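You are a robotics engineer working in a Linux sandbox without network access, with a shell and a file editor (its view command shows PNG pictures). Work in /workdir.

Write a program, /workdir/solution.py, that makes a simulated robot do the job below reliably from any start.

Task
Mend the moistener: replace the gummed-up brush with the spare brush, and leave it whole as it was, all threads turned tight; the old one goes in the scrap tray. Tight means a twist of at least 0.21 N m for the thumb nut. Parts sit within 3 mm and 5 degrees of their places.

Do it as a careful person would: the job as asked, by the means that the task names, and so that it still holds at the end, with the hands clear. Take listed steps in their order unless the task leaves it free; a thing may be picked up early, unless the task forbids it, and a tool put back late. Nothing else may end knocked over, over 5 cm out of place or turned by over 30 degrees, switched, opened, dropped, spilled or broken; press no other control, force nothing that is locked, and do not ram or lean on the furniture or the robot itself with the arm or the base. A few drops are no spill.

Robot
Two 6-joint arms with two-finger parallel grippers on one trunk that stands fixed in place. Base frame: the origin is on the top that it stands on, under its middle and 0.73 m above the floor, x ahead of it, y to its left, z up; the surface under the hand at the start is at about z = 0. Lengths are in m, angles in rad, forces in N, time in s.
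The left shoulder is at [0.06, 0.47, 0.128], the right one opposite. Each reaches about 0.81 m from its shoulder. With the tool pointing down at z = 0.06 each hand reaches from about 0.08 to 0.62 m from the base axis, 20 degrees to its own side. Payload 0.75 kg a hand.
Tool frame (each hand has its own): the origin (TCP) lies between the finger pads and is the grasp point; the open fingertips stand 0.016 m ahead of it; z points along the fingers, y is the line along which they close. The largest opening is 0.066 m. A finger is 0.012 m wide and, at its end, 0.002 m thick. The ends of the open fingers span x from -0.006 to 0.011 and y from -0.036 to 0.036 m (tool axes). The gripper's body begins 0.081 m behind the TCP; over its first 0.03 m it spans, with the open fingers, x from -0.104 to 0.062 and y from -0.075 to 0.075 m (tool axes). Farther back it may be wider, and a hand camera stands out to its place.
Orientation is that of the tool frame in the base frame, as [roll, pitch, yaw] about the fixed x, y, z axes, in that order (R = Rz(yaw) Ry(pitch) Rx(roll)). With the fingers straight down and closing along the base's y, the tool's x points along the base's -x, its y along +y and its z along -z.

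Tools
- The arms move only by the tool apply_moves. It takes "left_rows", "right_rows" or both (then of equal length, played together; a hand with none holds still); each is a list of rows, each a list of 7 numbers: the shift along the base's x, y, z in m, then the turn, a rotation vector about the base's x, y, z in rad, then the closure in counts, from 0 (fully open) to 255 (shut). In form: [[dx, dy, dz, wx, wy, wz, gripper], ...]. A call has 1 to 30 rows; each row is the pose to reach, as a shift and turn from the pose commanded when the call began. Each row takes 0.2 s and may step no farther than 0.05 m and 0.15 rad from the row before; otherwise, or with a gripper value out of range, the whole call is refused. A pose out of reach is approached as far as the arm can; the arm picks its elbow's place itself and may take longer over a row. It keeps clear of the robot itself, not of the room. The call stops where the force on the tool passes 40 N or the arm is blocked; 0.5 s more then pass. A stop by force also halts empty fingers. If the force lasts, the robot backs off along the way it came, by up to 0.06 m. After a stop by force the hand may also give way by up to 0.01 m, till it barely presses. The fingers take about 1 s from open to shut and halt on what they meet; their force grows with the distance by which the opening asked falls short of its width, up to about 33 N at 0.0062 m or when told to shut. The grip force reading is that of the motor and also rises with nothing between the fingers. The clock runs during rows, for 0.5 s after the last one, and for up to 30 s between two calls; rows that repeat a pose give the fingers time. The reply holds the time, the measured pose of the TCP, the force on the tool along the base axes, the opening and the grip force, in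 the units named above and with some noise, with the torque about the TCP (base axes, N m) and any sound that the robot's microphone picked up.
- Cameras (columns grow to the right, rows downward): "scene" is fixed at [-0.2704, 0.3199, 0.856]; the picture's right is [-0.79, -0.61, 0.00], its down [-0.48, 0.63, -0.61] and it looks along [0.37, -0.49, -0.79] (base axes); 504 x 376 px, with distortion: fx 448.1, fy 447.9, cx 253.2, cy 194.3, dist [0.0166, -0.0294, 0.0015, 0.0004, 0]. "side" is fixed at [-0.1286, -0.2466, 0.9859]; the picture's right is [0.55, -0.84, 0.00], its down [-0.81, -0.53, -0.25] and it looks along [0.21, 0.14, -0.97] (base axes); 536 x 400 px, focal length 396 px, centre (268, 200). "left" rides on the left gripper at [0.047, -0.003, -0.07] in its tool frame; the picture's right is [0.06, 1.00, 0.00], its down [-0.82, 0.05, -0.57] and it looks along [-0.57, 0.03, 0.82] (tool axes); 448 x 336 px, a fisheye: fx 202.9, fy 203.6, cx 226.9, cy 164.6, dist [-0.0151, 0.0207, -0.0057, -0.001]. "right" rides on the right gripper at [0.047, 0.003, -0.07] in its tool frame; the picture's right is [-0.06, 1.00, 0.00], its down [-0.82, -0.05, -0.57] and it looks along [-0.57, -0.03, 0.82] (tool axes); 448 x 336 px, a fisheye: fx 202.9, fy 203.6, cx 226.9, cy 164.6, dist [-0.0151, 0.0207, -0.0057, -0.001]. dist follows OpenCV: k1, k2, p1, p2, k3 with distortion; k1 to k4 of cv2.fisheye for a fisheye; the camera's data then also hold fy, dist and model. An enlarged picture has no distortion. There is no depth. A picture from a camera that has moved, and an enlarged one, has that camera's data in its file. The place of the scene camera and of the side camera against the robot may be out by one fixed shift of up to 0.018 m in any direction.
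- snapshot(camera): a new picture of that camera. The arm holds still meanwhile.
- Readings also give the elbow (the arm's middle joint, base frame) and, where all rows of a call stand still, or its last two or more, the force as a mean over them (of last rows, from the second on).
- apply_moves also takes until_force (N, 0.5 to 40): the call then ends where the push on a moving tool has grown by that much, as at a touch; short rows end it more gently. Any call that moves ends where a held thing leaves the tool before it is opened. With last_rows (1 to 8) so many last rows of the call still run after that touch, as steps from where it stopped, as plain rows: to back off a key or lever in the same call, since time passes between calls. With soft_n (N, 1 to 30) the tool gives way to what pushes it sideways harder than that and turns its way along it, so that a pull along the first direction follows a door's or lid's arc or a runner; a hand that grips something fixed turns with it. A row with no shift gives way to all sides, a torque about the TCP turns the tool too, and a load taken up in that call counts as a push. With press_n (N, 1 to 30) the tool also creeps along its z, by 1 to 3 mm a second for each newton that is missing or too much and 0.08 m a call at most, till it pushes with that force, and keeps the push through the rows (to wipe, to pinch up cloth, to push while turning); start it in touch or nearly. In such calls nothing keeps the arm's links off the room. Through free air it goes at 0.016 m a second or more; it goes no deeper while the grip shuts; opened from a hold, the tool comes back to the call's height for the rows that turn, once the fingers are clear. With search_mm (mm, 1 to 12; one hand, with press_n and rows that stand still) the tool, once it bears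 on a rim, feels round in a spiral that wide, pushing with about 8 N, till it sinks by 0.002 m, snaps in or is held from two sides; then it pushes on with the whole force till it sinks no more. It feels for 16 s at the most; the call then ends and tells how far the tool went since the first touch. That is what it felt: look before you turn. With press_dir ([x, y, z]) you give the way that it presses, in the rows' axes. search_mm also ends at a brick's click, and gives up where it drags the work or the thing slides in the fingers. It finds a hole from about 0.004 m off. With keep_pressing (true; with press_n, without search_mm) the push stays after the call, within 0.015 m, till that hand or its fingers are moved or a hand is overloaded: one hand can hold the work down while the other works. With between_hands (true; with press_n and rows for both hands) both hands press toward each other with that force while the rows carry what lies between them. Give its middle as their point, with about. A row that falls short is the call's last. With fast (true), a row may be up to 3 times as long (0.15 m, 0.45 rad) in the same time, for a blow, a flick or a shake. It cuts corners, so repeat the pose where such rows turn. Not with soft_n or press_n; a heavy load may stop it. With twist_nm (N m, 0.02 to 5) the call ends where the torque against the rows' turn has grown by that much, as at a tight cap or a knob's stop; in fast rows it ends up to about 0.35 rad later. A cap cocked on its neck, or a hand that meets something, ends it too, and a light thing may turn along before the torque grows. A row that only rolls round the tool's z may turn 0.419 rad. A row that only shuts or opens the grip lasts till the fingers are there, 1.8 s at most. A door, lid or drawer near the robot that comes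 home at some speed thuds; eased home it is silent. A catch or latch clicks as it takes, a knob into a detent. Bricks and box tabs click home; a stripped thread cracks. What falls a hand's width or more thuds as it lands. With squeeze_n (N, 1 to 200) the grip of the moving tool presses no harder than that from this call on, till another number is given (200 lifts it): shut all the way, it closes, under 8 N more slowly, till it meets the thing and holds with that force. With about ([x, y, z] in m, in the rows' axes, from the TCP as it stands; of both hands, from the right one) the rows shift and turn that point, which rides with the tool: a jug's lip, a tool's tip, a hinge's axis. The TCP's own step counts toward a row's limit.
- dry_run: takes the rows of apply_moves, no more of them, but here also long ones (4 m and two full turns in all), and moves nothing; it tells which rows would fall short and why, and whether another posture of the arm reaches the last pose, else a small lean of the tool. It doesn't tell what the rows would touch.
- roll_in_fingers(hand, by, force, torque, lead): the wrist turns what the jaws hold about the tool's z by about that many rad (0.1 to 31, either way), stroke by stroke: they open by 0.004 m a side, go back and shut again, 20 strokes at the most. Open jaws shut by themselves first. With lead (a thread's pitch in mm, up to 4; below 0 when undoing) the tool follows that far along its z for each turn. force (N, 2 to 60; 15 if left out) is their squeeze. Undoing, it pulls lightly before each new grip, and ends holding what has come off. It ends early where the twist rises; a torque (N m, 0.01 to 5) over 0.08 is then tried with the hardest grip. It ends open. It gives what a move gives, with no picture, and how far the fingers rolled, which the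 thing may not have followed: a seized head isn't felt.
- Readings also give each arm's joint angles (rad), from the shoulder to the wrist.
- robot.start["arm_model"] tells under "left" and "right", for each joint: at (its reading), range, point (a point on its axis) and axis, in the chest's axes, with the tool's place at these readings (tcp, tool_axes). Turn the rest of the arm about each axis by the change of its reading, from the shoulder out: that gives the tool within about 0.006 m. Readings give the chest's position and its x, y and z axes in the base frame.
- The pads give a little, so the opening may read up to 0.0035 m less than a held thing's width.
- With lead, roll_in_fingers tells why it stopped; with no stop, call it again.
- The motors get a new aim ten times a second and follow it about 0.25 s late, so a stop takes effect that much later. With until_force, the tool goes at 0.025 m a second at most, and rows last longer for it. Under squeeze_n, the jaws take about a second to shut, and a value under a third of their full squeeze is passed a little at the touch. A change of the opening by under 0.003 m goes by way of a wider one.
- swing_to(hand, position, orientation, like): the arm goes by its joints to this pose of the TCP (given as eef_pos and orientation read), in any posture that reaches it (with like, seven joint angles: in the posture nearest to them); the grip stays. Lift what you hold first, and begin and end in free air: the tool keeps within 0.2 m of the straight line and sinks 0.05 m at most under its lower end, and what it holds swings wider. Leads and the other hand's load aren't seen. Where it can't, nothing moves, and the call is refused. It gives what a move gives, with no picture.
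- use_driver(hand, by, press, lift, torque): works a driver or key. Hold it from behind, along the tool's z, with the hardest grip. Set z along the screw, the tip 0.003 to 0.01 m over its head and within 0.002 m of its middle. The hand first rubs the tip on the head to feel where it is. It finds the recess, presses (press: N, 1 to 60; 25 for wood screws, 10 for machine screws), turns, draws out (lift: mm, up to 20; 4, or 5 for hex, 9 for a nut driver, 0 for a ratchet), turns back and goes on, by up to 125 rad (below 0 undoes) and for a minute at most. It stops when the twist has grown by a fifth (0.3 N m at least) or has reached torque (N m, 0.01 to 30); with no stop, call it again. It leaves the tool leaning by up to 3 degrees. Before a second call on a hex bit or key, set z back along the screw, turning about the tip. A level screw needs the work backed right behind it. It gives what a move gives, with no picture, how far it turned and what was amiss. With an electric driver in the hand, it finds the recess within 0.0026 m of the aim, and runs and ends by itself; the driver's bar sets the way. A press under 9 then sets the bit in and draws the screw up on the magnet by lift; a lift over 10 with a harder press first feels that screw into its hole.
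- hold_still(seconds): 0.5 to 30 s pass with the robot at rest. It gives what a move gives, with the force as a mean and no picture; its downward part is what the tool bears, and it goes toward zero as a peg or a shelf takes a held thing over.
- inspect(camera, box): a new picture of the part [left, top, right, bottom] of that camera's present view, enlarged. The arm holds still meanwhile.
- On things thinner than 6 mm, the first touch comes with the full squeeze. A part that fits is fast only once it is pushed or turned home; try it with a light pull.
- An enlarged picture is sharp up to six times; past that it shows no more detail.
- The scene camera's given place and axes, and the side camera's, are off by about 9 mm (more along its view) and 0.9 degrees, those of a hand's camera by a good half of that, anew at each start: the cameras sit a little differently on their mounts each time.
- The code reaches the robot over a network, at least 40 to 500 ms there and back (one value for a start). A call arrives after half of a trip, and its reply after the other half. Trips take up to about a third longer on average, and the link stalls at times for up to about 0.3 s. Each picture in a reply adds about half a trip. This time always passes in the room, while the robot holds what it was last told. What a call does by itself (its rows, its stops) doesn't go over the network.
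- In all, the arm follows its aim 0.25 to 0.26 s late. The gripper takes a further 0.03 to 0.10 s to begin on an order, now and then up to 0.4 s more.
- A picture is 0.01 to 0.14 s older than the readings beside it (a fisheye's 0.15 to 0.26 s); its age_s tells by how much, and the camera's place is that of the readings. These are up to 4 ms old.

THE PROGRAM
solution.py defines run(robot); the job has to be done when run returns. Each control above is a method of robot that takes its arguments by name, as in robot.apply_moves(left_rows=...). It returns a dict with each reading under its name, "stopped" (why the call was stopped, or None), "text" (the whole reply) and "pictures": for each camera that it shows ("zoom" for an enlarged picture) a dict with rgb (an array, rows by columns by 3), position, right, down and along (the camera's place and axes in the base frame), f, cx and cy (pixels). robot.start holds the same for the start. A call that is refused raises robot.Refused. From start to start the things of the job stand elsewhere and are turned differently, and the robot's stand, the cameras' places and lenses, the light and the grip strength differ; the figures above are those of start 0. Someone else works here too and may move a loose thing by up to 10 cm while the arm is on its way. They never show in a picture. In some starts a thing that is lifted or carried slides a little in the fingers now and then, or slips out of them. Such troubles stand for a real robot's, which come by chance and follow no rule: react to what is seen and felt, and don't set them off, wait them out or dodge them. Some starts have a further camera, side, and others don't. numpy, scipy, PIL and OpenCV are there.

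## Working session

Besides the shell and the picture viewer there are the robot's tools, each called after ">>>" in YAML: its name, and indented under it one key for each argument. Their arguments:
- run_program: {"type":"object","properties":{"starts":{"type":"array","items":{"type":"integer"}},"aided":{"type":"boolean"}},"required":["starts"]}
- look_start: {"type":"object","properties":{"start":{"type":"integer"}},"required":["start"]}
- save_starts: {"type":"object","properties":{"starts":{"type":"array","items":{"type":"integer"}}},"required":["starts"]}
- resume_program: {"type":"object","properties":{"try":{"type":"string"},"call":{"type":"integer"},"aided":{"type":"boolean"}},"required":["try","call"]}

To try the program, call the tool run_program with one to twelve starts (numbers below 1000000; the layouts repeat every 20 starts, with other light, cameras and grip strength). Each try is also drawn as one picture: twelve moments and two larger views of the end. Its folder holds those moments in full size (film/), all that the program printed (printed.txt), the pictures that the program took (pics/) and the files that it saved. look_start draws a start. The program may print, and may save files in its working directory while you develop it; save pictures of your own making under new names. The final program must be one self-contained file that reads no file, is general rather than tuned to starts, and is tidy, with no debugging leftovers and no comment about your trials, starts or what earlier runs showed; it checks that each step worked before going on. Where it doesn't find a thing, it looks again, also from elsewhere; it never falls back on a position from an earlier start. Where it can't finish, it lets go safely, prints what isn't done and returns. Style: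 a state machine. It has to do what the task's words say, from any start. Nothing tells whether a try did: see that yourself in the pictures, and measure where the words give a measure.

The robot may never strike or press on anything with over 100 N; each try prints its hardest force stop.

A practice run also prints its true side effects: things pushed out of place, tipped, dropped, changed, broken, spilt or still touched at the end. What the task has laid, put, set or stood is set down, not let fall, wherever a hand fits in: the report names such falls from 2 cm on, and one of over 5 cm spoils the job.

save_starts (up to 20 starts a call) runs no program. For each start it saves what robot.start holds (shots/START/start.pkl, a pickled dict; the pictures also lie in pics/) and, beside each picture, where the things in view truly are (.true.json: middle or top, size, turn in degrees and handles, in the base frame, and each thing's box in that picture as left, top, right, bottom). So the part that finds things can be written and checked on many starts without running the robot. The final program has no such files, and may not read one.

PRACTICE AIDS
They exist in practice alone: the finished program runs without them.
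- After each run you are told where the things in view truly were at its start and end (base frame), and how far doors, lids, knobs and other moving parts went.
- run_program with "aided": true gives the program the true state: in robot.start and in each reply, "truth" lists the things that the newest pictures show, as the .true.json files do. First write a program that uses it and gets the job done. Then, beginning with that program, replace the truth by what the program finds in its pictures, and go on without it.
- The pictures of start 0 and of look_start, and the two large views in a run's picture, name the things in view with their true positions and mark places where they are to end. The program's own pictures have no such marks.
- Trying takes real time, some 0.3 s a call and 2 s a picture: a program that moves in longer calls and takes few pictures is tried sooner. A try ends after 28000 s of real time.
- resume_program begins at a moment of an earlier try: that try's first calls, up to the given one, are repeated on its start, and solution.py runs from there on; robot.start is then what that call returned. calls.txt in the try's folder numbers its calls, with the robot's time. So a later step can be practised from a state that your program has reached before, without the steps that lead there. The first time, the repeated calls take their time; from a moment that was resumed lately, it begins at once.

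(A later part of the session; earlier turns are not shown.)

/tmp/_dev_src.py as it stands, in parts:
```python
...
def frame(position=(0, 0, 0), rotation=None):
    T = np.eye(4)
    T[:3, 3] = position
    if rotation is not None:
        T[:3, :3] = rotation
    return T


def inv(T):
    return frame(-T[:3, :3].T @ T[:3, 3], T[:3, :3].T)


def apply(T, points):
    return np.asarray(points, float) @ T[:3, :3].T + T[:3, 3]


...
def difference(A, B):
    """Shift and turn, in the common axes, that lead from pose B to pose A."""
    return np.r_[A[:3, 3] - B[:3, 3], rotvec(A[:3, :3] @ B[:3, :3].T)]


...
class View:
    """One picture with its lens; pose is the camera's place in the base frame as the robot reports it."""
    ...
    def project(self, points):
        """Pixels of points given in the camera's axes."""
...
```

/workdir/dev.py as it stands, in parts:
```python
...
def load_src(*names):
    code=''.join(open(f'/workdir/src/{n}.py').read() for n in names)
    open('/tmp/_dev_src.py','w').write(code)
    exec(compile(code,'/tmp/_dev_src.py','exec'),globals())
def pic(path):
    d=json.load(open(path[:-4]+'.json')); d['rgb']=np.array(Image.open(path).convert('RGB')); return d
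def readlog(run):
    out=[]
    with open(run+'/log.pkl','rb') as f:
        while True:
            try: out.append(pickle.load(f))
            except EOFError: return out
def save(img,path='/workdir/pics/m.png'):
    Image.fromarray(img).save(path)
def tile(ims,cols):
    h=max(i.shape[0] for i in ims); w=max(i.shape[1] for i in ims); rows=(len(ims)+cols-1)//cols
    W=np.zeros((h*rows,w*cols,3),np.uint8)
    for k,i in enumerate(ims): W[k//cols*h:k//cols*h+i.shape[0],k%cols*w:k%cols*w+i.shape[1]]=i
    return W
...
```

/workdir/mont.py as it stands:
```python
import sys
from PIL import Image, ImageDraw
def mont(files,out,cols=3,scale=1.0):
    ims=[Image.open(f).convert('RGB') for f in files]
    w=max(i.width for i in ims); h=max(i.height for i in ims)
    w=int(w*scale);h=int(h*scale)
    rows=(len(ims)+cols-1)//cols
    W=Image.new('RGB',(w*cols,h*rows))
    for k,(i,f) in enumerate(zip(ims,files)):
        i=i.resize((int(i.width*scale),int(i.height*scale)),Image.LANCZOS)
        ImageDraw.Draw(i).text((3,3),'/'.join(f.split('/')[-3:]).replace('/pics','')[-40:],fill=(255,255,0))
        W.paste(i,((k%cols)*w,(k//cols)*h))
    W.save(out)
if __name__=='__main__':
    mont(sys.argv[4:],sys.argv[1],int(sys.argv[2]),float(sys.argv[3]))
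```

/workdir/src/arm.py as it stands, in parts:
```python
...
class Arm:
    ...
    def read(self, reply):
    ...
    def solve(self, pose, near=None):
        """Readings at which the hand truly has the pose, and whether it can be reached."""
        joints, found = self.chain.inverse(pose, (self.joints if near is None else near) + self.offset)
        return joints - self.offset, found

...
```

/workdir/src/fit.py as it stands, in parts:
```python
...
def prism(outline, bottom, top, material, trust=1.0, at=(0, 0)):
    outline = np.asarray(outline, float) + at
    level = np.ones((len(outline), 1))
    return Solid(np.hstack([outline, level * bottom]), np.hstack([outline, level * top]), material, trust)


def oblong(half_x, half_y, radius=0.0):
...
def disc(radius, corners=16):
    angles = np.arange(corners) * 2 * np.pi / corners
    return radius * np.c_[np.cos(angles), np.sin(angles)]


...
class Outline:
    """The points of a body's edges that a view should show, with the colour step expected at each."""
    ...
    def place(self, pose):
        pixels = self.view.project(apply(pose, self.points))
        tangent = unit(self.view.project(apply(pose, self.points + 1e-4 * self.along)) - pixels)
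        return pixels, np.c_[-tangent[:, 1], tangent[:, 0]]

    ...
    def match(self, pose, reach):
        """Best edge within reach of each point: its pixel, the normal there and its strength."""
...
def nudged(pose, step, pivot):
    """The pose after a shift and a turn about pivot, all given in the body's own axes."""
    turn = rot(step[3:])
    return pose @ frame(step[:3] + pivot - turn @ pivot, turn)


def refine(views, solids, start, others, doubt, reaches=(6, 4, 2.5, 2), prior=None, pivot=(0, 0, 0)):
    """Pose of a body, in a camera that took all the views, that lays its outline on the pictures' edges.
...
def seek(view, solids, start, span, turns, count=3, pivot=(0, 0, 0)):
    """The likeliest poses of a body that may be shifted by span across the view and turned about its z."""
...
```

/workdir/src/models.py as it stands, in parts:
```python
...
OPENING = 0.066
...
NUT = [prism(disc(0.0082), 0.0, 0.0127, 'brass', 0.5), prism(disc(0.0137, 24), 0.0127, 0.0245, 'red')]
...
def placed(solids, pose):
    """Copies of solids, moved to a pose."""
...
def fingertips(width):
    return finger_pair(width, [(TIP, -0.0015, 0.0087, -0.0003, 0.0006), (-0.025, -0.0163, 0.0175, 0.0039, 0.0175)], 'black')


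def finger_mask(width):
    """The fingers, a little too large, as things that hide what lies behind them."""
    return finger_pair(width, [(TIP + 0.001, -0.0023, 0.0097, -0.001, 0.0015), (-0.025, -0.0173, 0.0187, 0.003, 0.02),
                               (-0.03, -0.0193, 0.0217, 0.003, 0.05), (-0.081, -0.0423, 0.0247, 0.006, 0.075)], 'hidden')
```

View /workdir/pics/m.png

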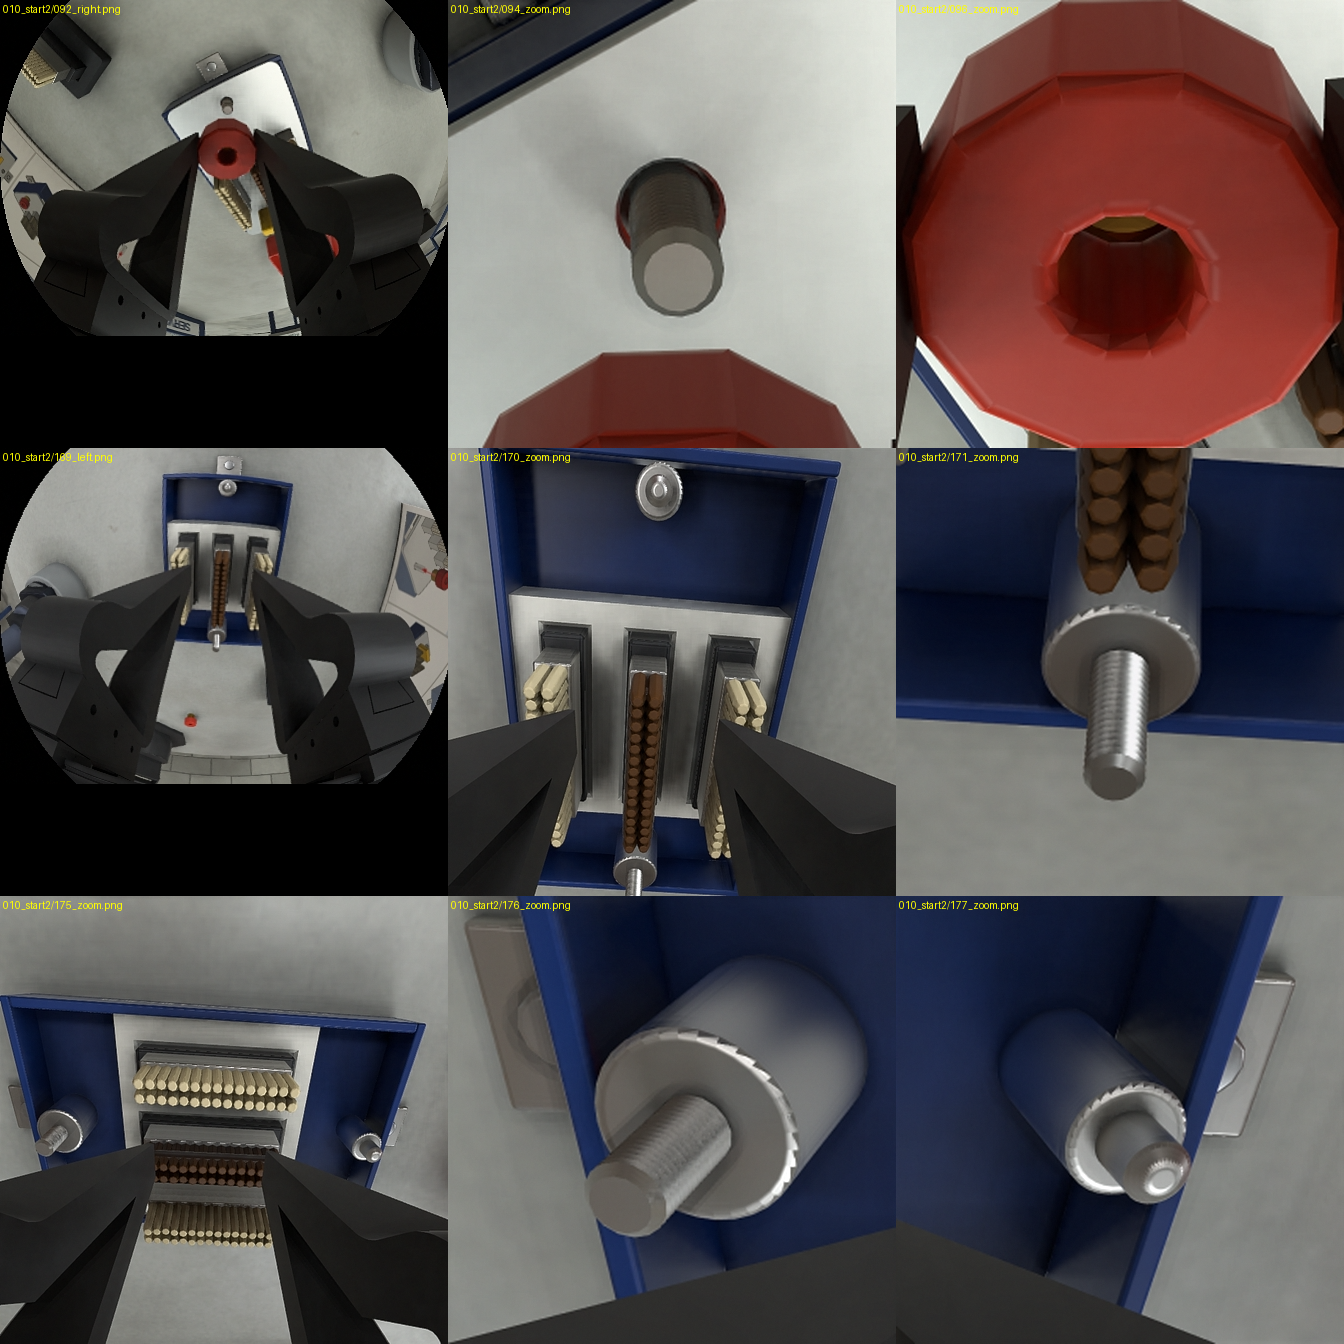

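```bash
cd /workdir && cat dims.py; P=runs/010_start2/pics; python3 mont.py pics/m.png 2 1.5 $P/170_zoom.png $P/175_zoom.png $P/181_zoom.png $P/151_zoom.png
```

```text
from dev import *
load_src('geom','vision','fit')
from dev import *
from scipy.optimize import least_squares
P=dict(tx=.055,ty=.092,th=.032,pt=.042,pr=.008,taby=.054,tabx=.024,tabw=.005,tabz=.074,kr=.0138,kz0=.053,kz1=.067,cr=.008,
       bx=.008,by=.036,bz=.030,fx=.0065,fy=.031,fz=.049,sx=.005,sy=.029,sz=.069,stx=.026,sty=.05,stz=.02,str=.005)
def brush(P,at,z,mat='cream'):
    return [prism(oblong(P['bx'],P['by']),z,z+P['bz'],'black',at=at),prism(oblong(P['fx'],P['fy']),z+P['bz'],z+P['fz'],'ferrule',at=at),prism(oblong(P['sx'],P['sy']),z+P['fz'],z+P['sz'],mat,.3,at=at)]
def moist(P):
    s=[prism(oblong(P['tx'],P['ty']),0,P['th'],'blue'),prism(oblong(P['tx']-.004,.046),0,.0375,'hidden',0),prism(oblong(.05,.092,P['pr']),.038,P['pt'],'steel'),
       prism(oblong(P['tabx'],P['tabw']),P['pt'],P['tabz'],'yellow',at=(0,P['taby'])),
       prism(disc(P['kr'],12),P['kz0'],P['kz1'],'red',at=(0,-.076)),prism(disc(P['cr']),P['pt'],P['kz0'],'brass',at=(0,-.076))]
    for x,m in((-.032,'cream'),(0,'gum'),(.032,'cream')): s+=brush(P,(x,0),.008,m)
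    return s
def spare(P):
    return [prism(oblong(P['stx'],P['sty'],P['str']),0,P['stz'],'black')]+brush(P,(0,0),.006)
def draw(view,solids,pose,others=(),S=2,im=None,color=(0,255,0)):
    if im is None: im=cv2.resize((255*(view.rgb/255.)**0.7).astype(np.uint8),None,fx=S,fy=S,interpolation=cv2.INTER_CUBIC)
    o=Outline(view,solids,pose,others,spacing=3)
    if len(o.points):
        for p in o.place(pose)[0]: cv2.circle(im,(int((p[0]+.5)*S*8),int((p[1]+.5)*S*8)),6,color,-1,cv2.LINE_AA,3)
    return im
if __name__=='__main__':
    items=[]
    for f,mk,pos,yaw in [('002_start9/pics/006',moist,(.19,-.1),-90),('002_start9/pics/007',spare,(.057,-.248),-121),
        ('006_start1/pics/001',moist,(.29,-.05),-90),('006_start1/pics/003',moist,(.29,-.05),-90),('006_start1/pics/002',spare,(.299,-.267),-61),
        ('006_start13/pics/001',moist,(.24,-.05),-90),('006_start13/pics/003',moist,(.24,-.05),-90),('006_start13/pics/002',spare,(.328,-.235),-122),
        ('006_start19/pics/001',moist,(.29,0),-90),('006_start19/pics/003',moist,(.29,0),-90),('006_start19/pics/002',spare,(.288,-.233),-68)]:
        v=View(pic('runs/'+f+'_zoom.png')); T=inv(v.pose)@frame([*pos,0],yawed(np.radians(yaw+90))); S=mk(P)
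        o=Outline(v,S,T,spacing=8); px,n=o.place(T)
        g=np.arange(-90,91,2.); sh=np.stack(np.meshgrid(g,g),-1).reshape(-1,2)
        L=cv2.GaussianBlur(v.log,(0,0),1.5); sp=px[:,None]+sh[None]
        sc=(o.likeness(v.sample(L,sp+3*n[:,None])-v.sample(L,sp-3*n[:,None]))*o.weight[:,None]).sum(0)
        b=sh[sc.argmax()]; T[:3,3]+=np.r_[b*T[2,3]/v.focal,0]
        T,q=refine(v,S,T,lambda p:(),[.01]*3+[.01]*3,(10,8,6,4,3),pivot=(0,0,.04)); print(f,b,q)
        items.append([v,mk,T,T.copy()])
    from fing import fingers
    F={k:v/1000 for k,v in {'x0': -6, 'x1': 8.0, 'yi': -1, 'yo': 2, 'X0': -32, 'X1': 24, 'Yi': 4, 'Yo': 32}.items()}
    import fing; C=fing.mount(pickle.load(open('shots/2/start.pkl','rb')),'right'); hand=[(fingers(F,.066,'hidden',-.05),inv(C))]
    for it in items: it.append(())
    for f in ['003_start2/pics/026','003_start2/pics/035','005_start2/pics/005','005_start2/pics/009','005_start2/pics/013','005_start2/pics/017']:
        v=View(pic('runs/'+f+'_zoom.png')); T0=inv(v.pose)@frame([.24,.05,0]); S=moist(P)
        T,q=refine(v,S,T0,lambda p:hand,[.01]*3+[.05]*3,(16,12,10,8,6,4,3,2),pivot=(0,-.07,.04))
        Tt=frame([.24,.05,0])@inv(T)@inv(C)
        print(f,q,difference(Tt,v.pose@inv(C))*1000)
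        items.append([v,moist,T,T.copy(),hand])
    keys=list(P); p0=np.array([P[k] for k in keys])
    for reach in (6,4,3,3):
        M=[]
        for v,mk,T,_,oth in items:
            o=Outline(v,mk(P),T,oth); M.append((o,*o.match(T,reach)))
        def res(x):
            Q=dict(zip(keys,x[:len(keys)])); r=[(x[:len(keys)]-p0)/0.002]; cache={mk:mk(Q) for mk in (moist,spare)}
            for i,((v,mk,T,T0,_),(o,found,n,s)) in enumerate(zip(items,M)):
                S=cache[mk]; a=np.vstack([q.corners[q.edges[:,0]] for q in S]); b=np.vstack([q.corners[q.edges[:,1]] for q in S])
                pts=a[o.edge]+(b-a)[o.edge]*o.share[:,None]; Tn=nudged(T,x[len(keys)+6*i:][:6],np.zeros(3))
                r.append(((v.project(apply(Tn,pts))-found)*n).sum(1)*np.sqrt(o.weight)*np.clip(s/.5,0,1))
                r.append(difference(Tn,T0)/0.01)
            return np.concatenate(r)
        x=least_squares(res,np.r_[[P[k] for k in keys],np.zeros(6*len(items))],loss='cauchy',f_scale=reach/4,x_scale=1e-3,max_nfev=5).x
        P=dict(zip(keys,x))
        for i,it in enumerate(items): it[2]=nudged(it[2],x[len(keys)+6*i:][:6],np.zeros(3))
        print({k:round(float(v)*1000,1) for k,v in P.items()})
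    save(tile([draw(items[i][0],items[i][1](P),items[i][2],items[i][4],S=1.3) for i in (2,12,13)],3))
```

View /workdir/pics/m.png

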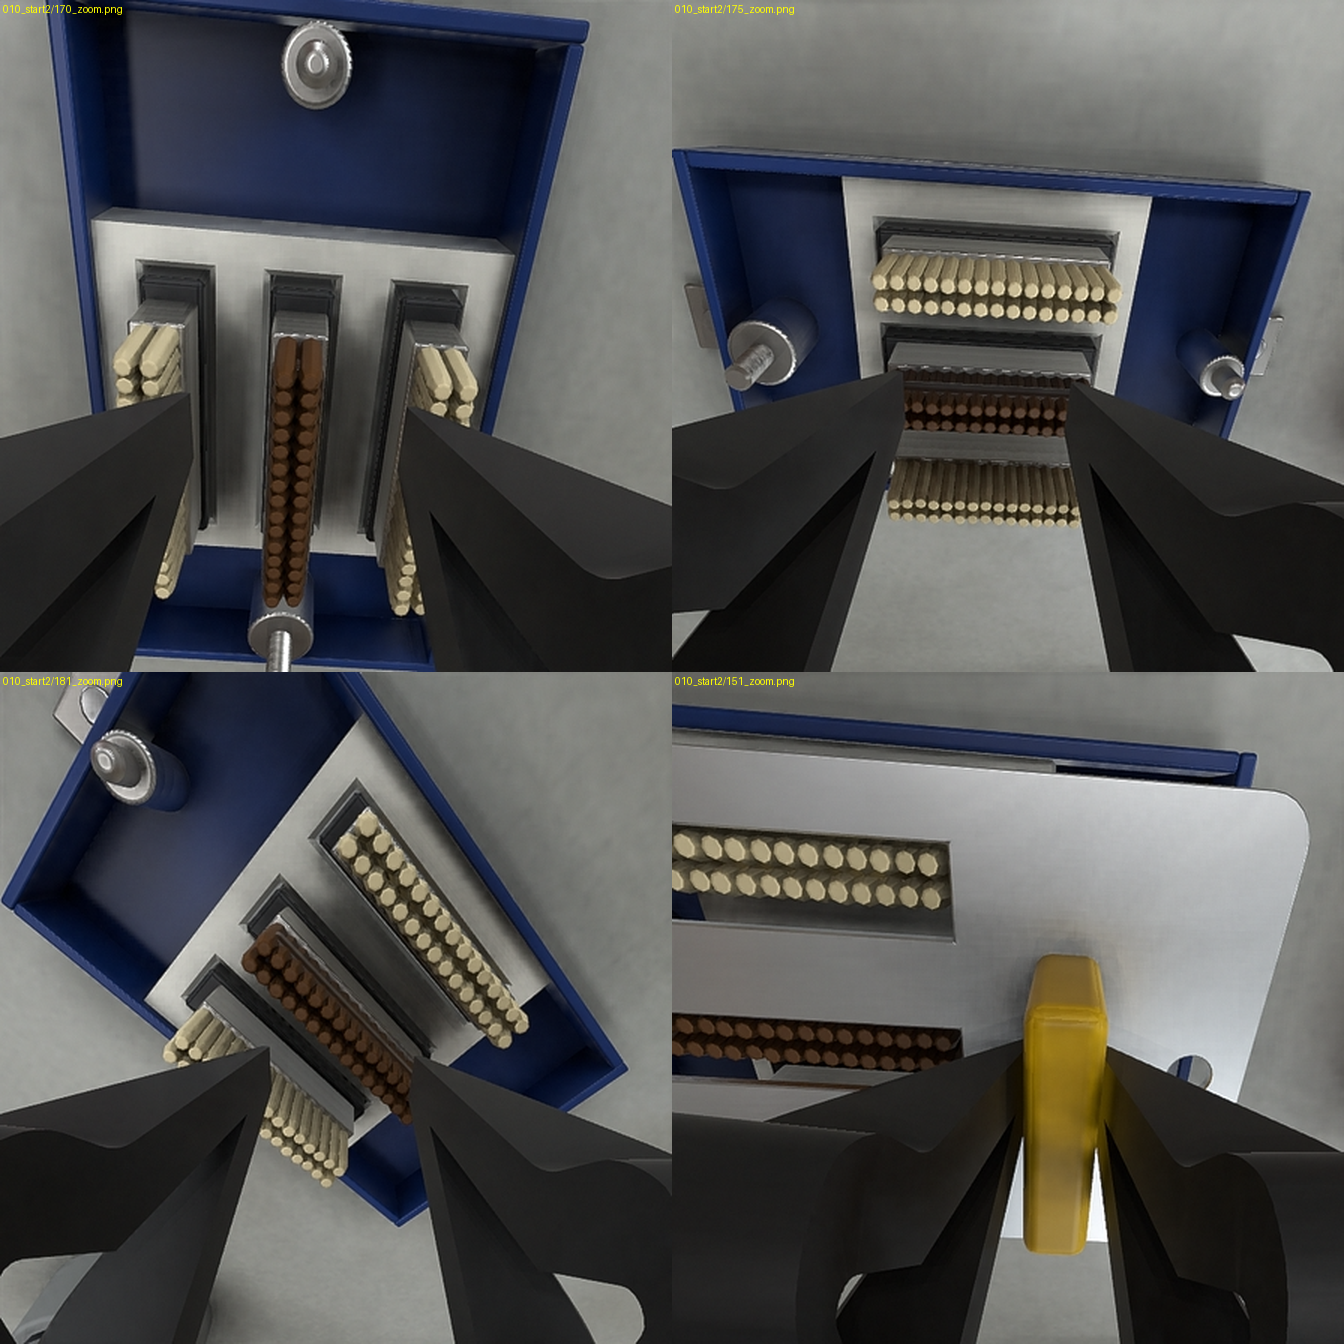

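```bash
cd /workdir && cat > dims2.py <<'E'
from dev import *
load_src('geom','vision','fit','models')
from dev import *
from scipy.optimize import least_squares
P=dict(tx=.0553,ty=.0917,th=.034,wall=.003,kx=.052,ky=.046,kz=.030,mx=.0105,my=.0385,
       pr=.0075,taby=.0535,tabx=.0233,tabw=.0047,tabz=.0733,slx=.0074,sly=.032,
       fx=.0064,fy=.0308,fz=.0493,sx=.0049,sy=.0298,sz=.0700,bz=.030,
       post=.0105,post2=.0075,studz=.058,studr=.004,pinz=.050,pinr=.004,hole=.005,stx=.026,sty=.05,stz=.02,str=.0037)
def brush_(P,at,z,mat='cream'):
    return [prism(oblong(.008,.036),z,z+P['bz'],'black',at=at),prism(oblong(P['fx'],P['fy']),z+P['bz'],z+P['fz'],'ferrule',at=at),prism(oblong(P['sx'],P['sy']),z+P['fz'],z+P['sz'],mat,.3,at=at)]
def tub(P,inner):
    tx,ty,th,w=P['tx'],P['ty'],P['th'],P['wall']
    s=[prism(oblong(tx,ty),0,.004,'blue')]
    for k in(1,-1):
        s+=[prism(oblong(w/2,ty),0,th,'blue',at=(k*(tx-w/2),0)),prism(oblong(tx,w/2),0,th,'blue',at=(0,k*(ty-w/2)))]
    s+=[prism(oblong(tx-w,P['ky']),.004,P['kz'],'white')]
    s+=[prism(oblong(P['mx'],P['my']),P['kz']-.001,P['kz']+.0001,'ferrule',.5,at=(x,0)) for x in(-.032,0,.032)]
    s+=[prism(disc(P['post']),.004,.038,'steel',.3,at=(0,-.076)),prism(disc(P['post2']),.004,.038,'steel',.3,at=(0,.076))]
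    s+=[prism(disc(P['studr']),.038,P['studz'],'ferrule',at=(0,-.076)),prism(disc(P['pinr']),.038,P['pinz'],'ferrule',.3,at=(0,.076))]
    for x,m in((-.032,'cream'),(0,'gum'),(.032,'cream')): s+=brush_(P,(x,0),.008,m)
    return s
def plate(P,z=0):
    ring=oblong(.05,.092,P['pr']); sl,sx=P['sly'],P['slx']
    end=np.vstack([ring[:8],[[-.05,sl],[.05,sl]]])
    s=[prism(end,z,z+.004,'steel'),prism(-end,z,z+.004,'steel')]
    xs=[-.05,-.032-sx,-.032+sx,-sx,sx,.032-sx,.032+sx,.05]
    s+=[prism(oblong((b-a)/2,sl),z,z+.004,'steel',at=((a+b)/2,0)) for a,b in zip(xs[::2],xs[1::2])]
    s+=[prism(disc(P['hole']),z+.003,z+.0041,'black',.5,at=(0,y)) for y in(-.076,.076)]
    return s+[prism(oblong(P['tabx'],P['tabw']),z+.004,z+P['tabz']-.038,'yellow',at=(0,P['taby']))]
def opened(P): return tub(P,1)
def closed(P): return tub(P,0)+plate(P,.038)
def whole(P): return closed(P)+placed(NUT,frame([0,-.076,.042]))
def spare(P): return [prism(oblong(P['stx'],P['sty'],P['str']),0,P['stz'],'black')]+brush_(P,(0,0),.006)
def draw(view,solids,pose,others=(),S=2,im=None,color=(0,255,0)):
    if im is None: im=cv2.resize((255*(view.rgb/255.)**0.7).astype(np.uint8),None,fx=S,fy=S,interpolation=cv2.INTER_CUBIC)
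    o=Outline(view,solids,pose,others,spacing=3)
    if len(o.points):
        for p in o.place(pose)[0]: cv2.circle(im,(int((p[0]+.5)*S*8),int((p[1]+.5)*S*8)),6,color,-1,cv2.LINE_AA,3)
    return im
def mount_of(run,name):
    st=readlog(run)[0][2]; v=View(st['pictures'][name])
    from scipy.spatial.transform import Rotation
    return inv(frame(st[name+'_eef_pos'],Rotation.from_euler('xyz',st[name+'_orientation']).as_matrix()))@v.pose
def calibrated(run,name,wide,zoom):
    C=mount_of(run,name); views=[View(pic(f'{run}/pics/{wide}_{name}.png')),View(pic(f'{run}/pics/{zoom}_zoom.png'))]
    S=fingertips(OPENING)
    fits=[refine(views[:1],S,frame([0,0,d])@p,lambda _:[],[0.005]*3+[0.004]*3,(8,5,3),inv(C)) for p in seek(views[0],S,inv(C),0.012,[0.0],1) for d in(-.007,0,.007)]
    p,q=refine(views,S,max(fits,key=lambda f:f[1])[0],lambda _:[],[0.005]*3+[0.003]*3,(4,3,2),inv(C)); print('calib',name,q,difference(inv(p),C)*1000)
    return inv(p)
if __name__=='__main__':
    run='runs/010_start2'; M=frame([.24,.05,0]); items=[]
    CL,CR=calibrated(run,'left',118,119),calibrated(run,'right','004','005')
    nut=frame([0,0,.022],np.diag([1.,-1,-1]))@frame([0,0,-.008])
    blob=[prism(disc(.0155),-0.001,0.022,'hidden',0,at=(0.001,0))]
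    for cam,wide,zooms,mk,w in [('right','006',['007'],whole,.066),('right','011',['012'],whole,.066),
          ('right','085',['086','087'],closed,.0265),('right','092',['093','094'],closed,.0265),('right','100',['101','102'],closed,.0265),
          ('left','120',['121'],closed,.066),('left','125',['126'],closed,.066),('left','131',['132'],closed,.02),
          ('left','169',['170','171','172'],opened,.03),('left','174',['175','176','177'],opened,.03),('left','180',['181','182','183'],opened,.03)]:
        C=CL if cam=='left' else CR
        views=[View(pic(f'{run}/pics/{wide}_{cam}.png'))]+[View(pic(f'{run}/pics/{z}_zoom.png')) for z in zooms]
        hand=[(finger_mask(w),inv(C))]+([(blob,inv(C))] if w==.0265 else [])
        S=mk(P); T0=inv(views[0].pose)@M
        T,q=max([refine(views[:1],S,t,lambda p:hand,[.01]*3+[.1]*3,(12,8,6,4,3),pivot=(0,0,.04)) for t in seek(views[0],S,T0,0.03,(-.06,0,.06),pivot=(0,0,.04),count=5)],key=lambda x:x[1])
        T,q=refine(views,S,T,lambda p:hand,[.01]*3+[.1]*3,(4,3,2),pivot=(0,0,.04)); print(wide,q)
        items.append([views,mk,T,T.copy(),hand])
    pickle.dump([(it[2]) for it in items],open('/tmp/items.pkl','wb'))
    keys=list(P); p0=np.array([P[k] for k in keys])
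    for reach in (8,6,4,3,3):
        MM=[]
        for views,mk,T,_,oth in items:
            S=mk(P); os_=[Outline(v,S,T,oth) for v in views]; MM.append([(o,*o.match(T,reach)) for o in os_ if len(o.points)>4])
        def res(x):
            Q=dict(zip(keys,x[:len(keys)])); r=[(x[:len(keys)]-p0)/0.002]; cache={}
            for mk in {it[1] for it in items}:
                key=(mk,x[:len(keys)].tobytes())
                if key not in CACHE:
                    S=mk(Q); CACHE[key]=np.vstack([q.corners[q.edges[:,0]] for q in S]),np.vstack([q.corners[q.edges[:,1]] for q in S])
                cache[mk]=CACHE[key]
            for i,((views,mk,T,T0,_),ms) in enumerate(zip(items,MM)):
                a,b=cache[mk]; Tn=nudged(T,x[len(keys)+6*i:][:6],np.zeros(3))
                for o,found,n,s in ms:
                    pts=a[o.edge]+(b-a)[o.edge]*o.share[:,None]
                    r.append(((o.view.project(apply(Tn,pts))-found)*n).sum(1)*np.sqrt(o.weight)*np.clip(s/.5,0,1))
                r.append(difference(Tn,T0)/0.01)
            return np.concatenate(r)
        CACHE={}
        x=least_squares(res,np.r_[[P[k] for k in keys],np.zeros(6*len(items))],loss='cauchy',f_scale=reach/4,x_scale=1e-3,max_nfev=4).x
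        P=dict(zip(keys,x))
        for i,it in enumerate(items): it[2]=nudged(it[2],x[len(keys)+6*i:][:6],np.zeros(3))
        print({k:round(float(v)*1000,1) for k,v in P.items()})
    save(tile([draw(items[i][0][j],items[i][1](P),items[i][2],items[i][4],S=1.1) for i,j in ((8,1),(9,1),(10,1),(3,1),(3,2),(6,1))],3))
E
time python3 dims2.py
```

```text
calib left 0.7314613387893227 [-2.129   3.0068 -3.4411  0.1433 -1.1313 -2.156 ]
calib right 0.7610925720789603 [ 1.8507  0.1943  0.2233 -2.3267 -0.1114  2.6518]
006 0.7842200033557404
011 0.7881302621691851
085 0.7480615159809867
092 0.7686503758125413
100 0.7667637499891679
120 0.7358522304863605
125 0.782686945078004
131 0.6693628450940405
169 0.6292989428683775
174 0.7095501694872915
180 0.7148588716790105
{'tx': 55.8, 'ty': 91.8, 'th': 32.9, 'wall': 3.6, 'kx': 52.0, 'ky': 46.1, 'kz': 29.4, 'mx': 9.7, 'my': 38.0, 'pr': 7.5, 'taby': 54.6, 'tabx': 23.4, 'tabw': 4.5, 'tabz': 71.3, 'slx': 7.7, 'sly': 32.5, 'fx': 6.4, 'fy': 30.9, 'fz': 48.5, 'sx': 5.0, 'sy': 30.2, 'sz': 68.4, 'bz': 28.9, 'post': 10.7, 'post2': 7.4, 'studz': 59.5, 'studr': 4.0, 'pinz': 51.1, 'pinr': 4.1, 'hole': 5.0, 'stx': 26.0, 'sty': 50.0, 'stz': 20.0, 'str': 3.7}
{'tx': 55.8, 'ty': 91.8, 'th': 32.9, 'wall': 3.6, 'kx': 52.0, 'ky': 46.1, 'kz': 29.4, 'mx': 9.7, 'my': 38.0, 'pr': 7.5, 'taby': 54.6, 'tabx': 23.4, 'tabw': 4.5, 'tabz': 71.3, 'slx': 7.7, 'sly': 32.5, 'fx': 6.4, 'fy': 30.9, 'fz': 48.5, 'sx': 5.0, 'sy': 30.2, 'sz': 68.4, 'bz': 28.9, 'post': 10.7, 'post2': 7.4, 'studz': 59.5, 'studr': 4.0, 'pinz': 51.1, 'pinr': 4.1, 'hole': 5.0, 'stx': 26.0, 'sty': 50.0, 'stz': 20.0, 'str': 3.7}
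{'tx': 55.8, 'ty': 91.8, 'th': 32.9, 'wall': 3.6, 'kx': 52.0, 'ky': 46.1, 'kz': 29.4, 'mx': 9.7, 'my': 38.0, 'pr': 7.5, 'taby': 54.6, 'tabx': 23.4, 'tabw': 4.5, 'tabz': 71.3, 'slx': 7.7, 'sly': 32.5, 'fx': 6.4, 'fy': 30.9, 'fz': 48.5, 'sx': 5.0, 'sy': 30.2, 'sz': 68.4, 'bz': 28.9, 'post': 10.7, 'post2': 7.4, 'studz': 59.5, 'studr': 4.0, 'pinz': 51.1, 'pinr': 4.1, 'hole': 5.0, 'stx': 26.0, 'sty': 50.0, 'stz': 20.0, 'str': 3.7}
{'tx': 56.0, 'ty': 91.9, 'th': 32.8, 'wall': 3.7, 'kx': 52.0, 'ky': 46.0, 'kz': 29.6, 'mx': 9.9, 'my': 38.1, 'pr': 7.6, 'taby': 52.5, 'tabx': 23.7, 'tabw': 6.7, 'tabz': 71.3, 'slx': 7.8, 'sly': 32.5, 'fx': 6.4, 'fy': 30.9, 'fz': 48.7, 'sx': 5.0, 'sy': 30.2, 'sz': 68.5, 'bz': 29.3, 'post': 10.7, 'post2': 7.5, 'studz': 59.4, 'studr': 4.0, 'pinz': 51.2, 'pinr': 4.1, 'hole': 5.5, 'stx': 26.0, 'sty': 50.0, 'stz': 20.0, 'str': 3.7}
{'tx': 56.0, 'ty': 91.9, 'th': 32.9, 'wall': 3.7, 'kx': 52.0, 'ky': 46.0, 'kz': 29.8, 'mx': 9.9, 'my': 38.0, 'pr': 7.5, 'taby': 52.9, 'tabx': 23.3, 'tabw': 6.2, 'tabz': 71.6, 'slx': 7.8, 'sly': 32.3, 'fx': 6.4, 'fy': 30.8, 'fz': 49.0, 'sx': 5.0, 'sy': 30.1, 'sz': 68.7, 'bz': 29.5, 'post': 10.7, 'post2': 7.5, 'studz': 59.3, 'studr': 4.0, 'pinz': 51.6, 'pinr': 4.1, 'hole': 4.7, 'stx': 26.0, 'sty': 50.0, 'stz': 20.0, 'str': 3.7}
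real	0m44.961s
user	0m46.978s
sys	0m0.492s
```

View /workdir/pics/m.png

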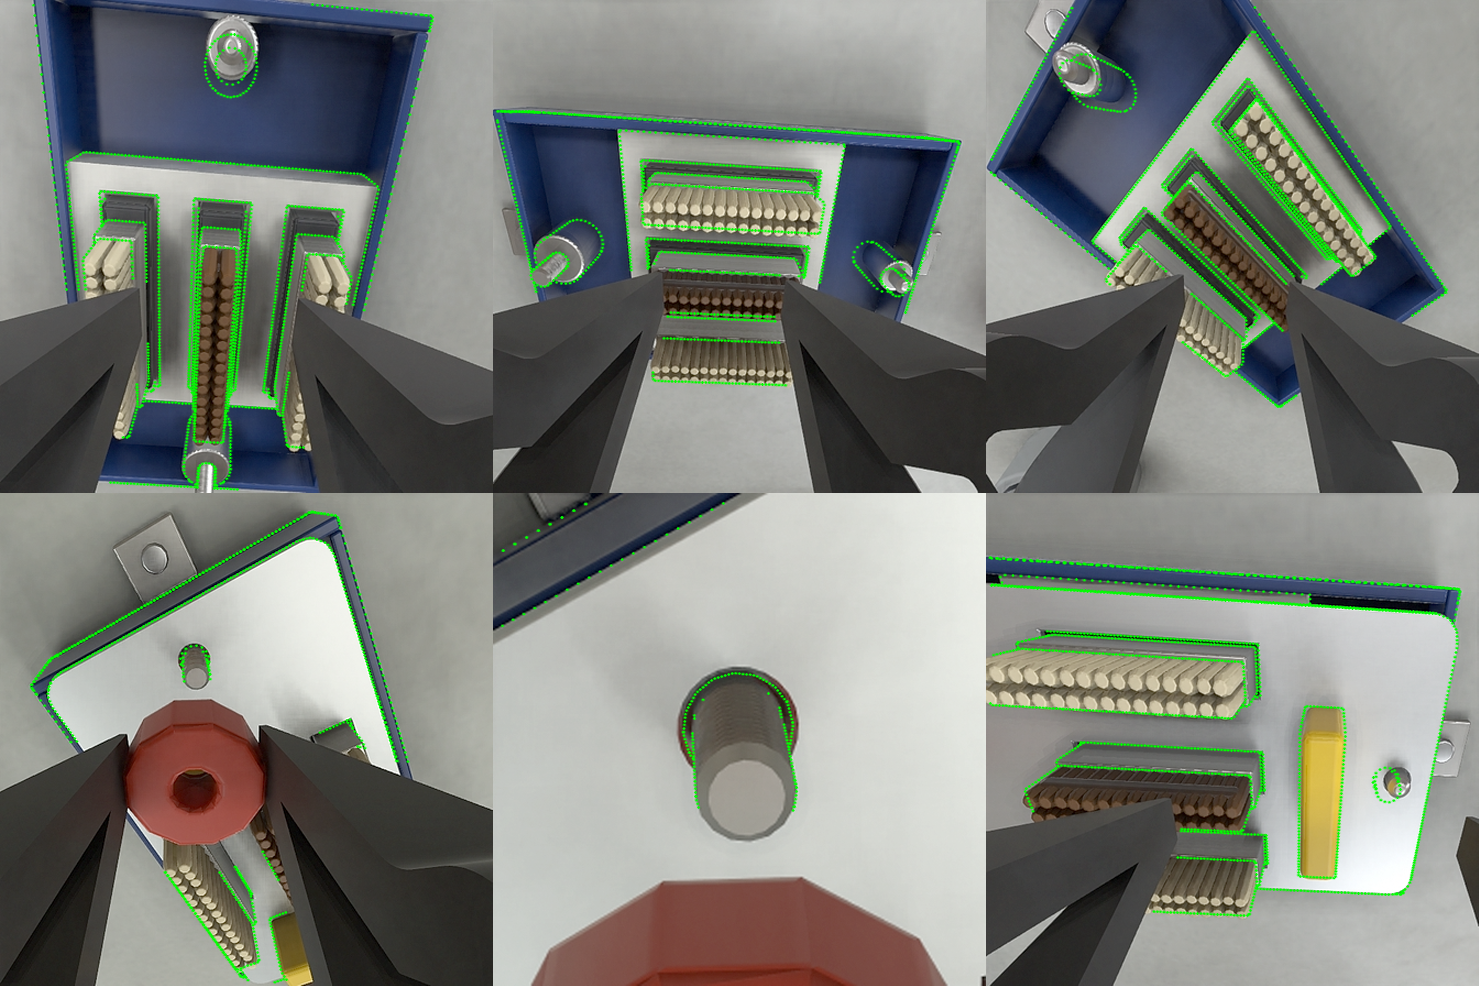

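```bash
cd /workdir && python3 - <<'E'
s=open('dims2.py').read()
s=s.replace("P=dict(tx=.0553,ty=.0917,th=.034,wall=.003,kx=.052,ky=.046,kz=.030,mx=.0105,my=.0385,","P=dict(tx=.056,ty=.092,th=.033,wall=.004,piny=.080,ky=.046,kz=.030,mx=.010,my=.038,")
s=s.replace("taby=.0535,tabx=.0233,tabw=.0047,tabz=.0733,slx=.0074,sly=.032","taby=.0535,tabx=.0235,tabw=.0058,tabz=.073,slx=.0078,sly=.0323")
s=s.replace("post=.0105,post2=.0075,studz=.058,studr=.004,pinz=.050,pinr=.004,hole=.005","post=.0107,post2=.0075,studz=.059,studr=.004,pinz=.050,pinr=.004,hole=.0052")
s=s.replace("at=(0,.076))","at=(0,P['piny']))").replace("for y in(-.076,.076)]","for y in(-.076,P['piny'])]")
a=s.index("        x=least_squares"); b=s.index("        P=dict(zip(keys,x))")
s=s[:a]+'''        x=np.r_[[P[k] for k in keys],np.zeros(6*len(items))]
        r0=res(x); J=np.array([(res(x+1e-5*e)-r0)/1e-5 for e in np.eye(len(x))]).T; d=np.zeros(len(x))
        for sc in (.6,.4,.3,.3,.3):
            w=1/(1+((r0+J@d)/(sc*reach))**2)**2; w[:len(keys)]=1
            d=-np.linalg.solve((J.T*w)@J+np.eye(len(x))*1e2,(J.T*w)@r0)
        x=x+d
'''+s[b:]
s=s.replace("for reach in (8,6,4,3,3)","for reach in (5,4,4,3,3,2.5,2.5)").replace("blob=[prism(disc(.0155),-0.001,0.022,'hidden',0,at=(0.001,0))]","blob=[prism(disc(.0145),0.005,0.020,'hidden',0,at=(0.001,0))]")
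open('dims2.py','w').write(s)
E
time python3 dims2.py | tail -4
```

```text
{'tx': 56.0, 'ty': 91.9, 'th': 33.0, 'wall': 3.7, 'piny': 79.9, 'ky': 45.9, 'kz': 30.1, 'mx': 10.0, 'my': 38.0, 'pr': 7.5, 'taby': 53.0, 'tabx': 23.3, 'tabw': 5.7, 'tabz': 72.0, 'slx': 7.8, 'sly': 32.2, 'fx': 6.4, 'fy': 30.6, 'fz': 50.0, 'sx': 5.0, 'sy': 30.0, 'sz': 68.5, 'bz': 29.6, 'post': 10.6, 'post2': 7.5, 'studz': 59.1, 'studr': 4.0, 'pinz': 48.3, 'pinr': 4.0, 'hole': 5.2, 'stx': 26.0, 'sty': 50.0, 'stz': 20.0, 'str': 3.7}
{'tx': 56.0, 'ty': 91.9, 'th': 33.0, 'wall': 3.7, 'piny': 79.9, 'ky': 45.9, 'kz': 30.1, 'mx': 10.0, 'my': 38.0, 'pr': 7.5, 'taby': 53.0, 'tabx': 23.3, 'tabw': 5.7, 'tabz': 72.0, 'slx': 7.8, 'sly': 32.2, 'fx': 6.4, 'fy': 30.6, 'fz': 50.1, 'sx': 5.0, 'sy': 30.0, 'sz': 68.5, 'bz': 29.6, 'post': 10.6, 'post2': 7.5, 'studz': 59.2, 'studr': 4.0, 'pinz': 48.4, 'pinr': 4.0, 'hole': 5.2, 'stx': 26.0, 'sty': 50.0, 'stz': 20.0, 'str': 3.7}
{'tx': 56.0, 'ty': 91.9, 'th': 33.0, 'wall': 3.7, 'piny': 79.9, 'ky': 45.9, 'kz': 30.1, 'mx': 10.0, 'my': 38.0, 'pr': 7.5, 'taby': 53.0, 'tabx': 23.2, 'tabw': 5.8, 'tabz': 72.0, 'slx': 7.8, 'sly': 32.2, 'fx': 6.4, 'fy': 30.6, 'fz': 50.2, 'sx': 5.0, 'sy': 30.0, 'sz': 68.6, 'bz': 29.6, 'post': 10.6, 'post2': 7.5, 'studz': 59.2, 'studr': 4.0, 'pinz': 48.4, 'pinr': 4.0, 'hole': 5.2, 'stx': 26.0, 'sty': 50.0, 'stz': 20.0, 'str': 3.7}
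{'tx': 56.0, 'ty': 91.9, 'th': 33.0, 'wall': 3.7, 'piny': 79.9, 'ky': 45.9, 'kz': 30.1, 'mx': 10.0, 'my': 38.0, 'pr': 7.5, 'taby': 53.0, 'tabx': 23.2, 'tabw': 5.8, 'tabz': 72.0, 'slx': 7.8, 'sly': 32.2, 'fx': 6.4, 'fy': 30.6, 'fz': 50.2, 'sx': 5.0, 'sy': 30.0, 'sz': 68.6, 'bz': 29.6, 'post': 10.6, 'post2': 7.5, 'studz': 59.2, 'studr': 4.0, 'pinz': 48.4, 'pinr': 4.0, 'hole': 5.2, 'stx': 26.0, 'sty': 50.0, 'stz': 20.0, 'str': 3.7}
real	0m36.794s
user	0m37.669s
sys	0m0.332s
```

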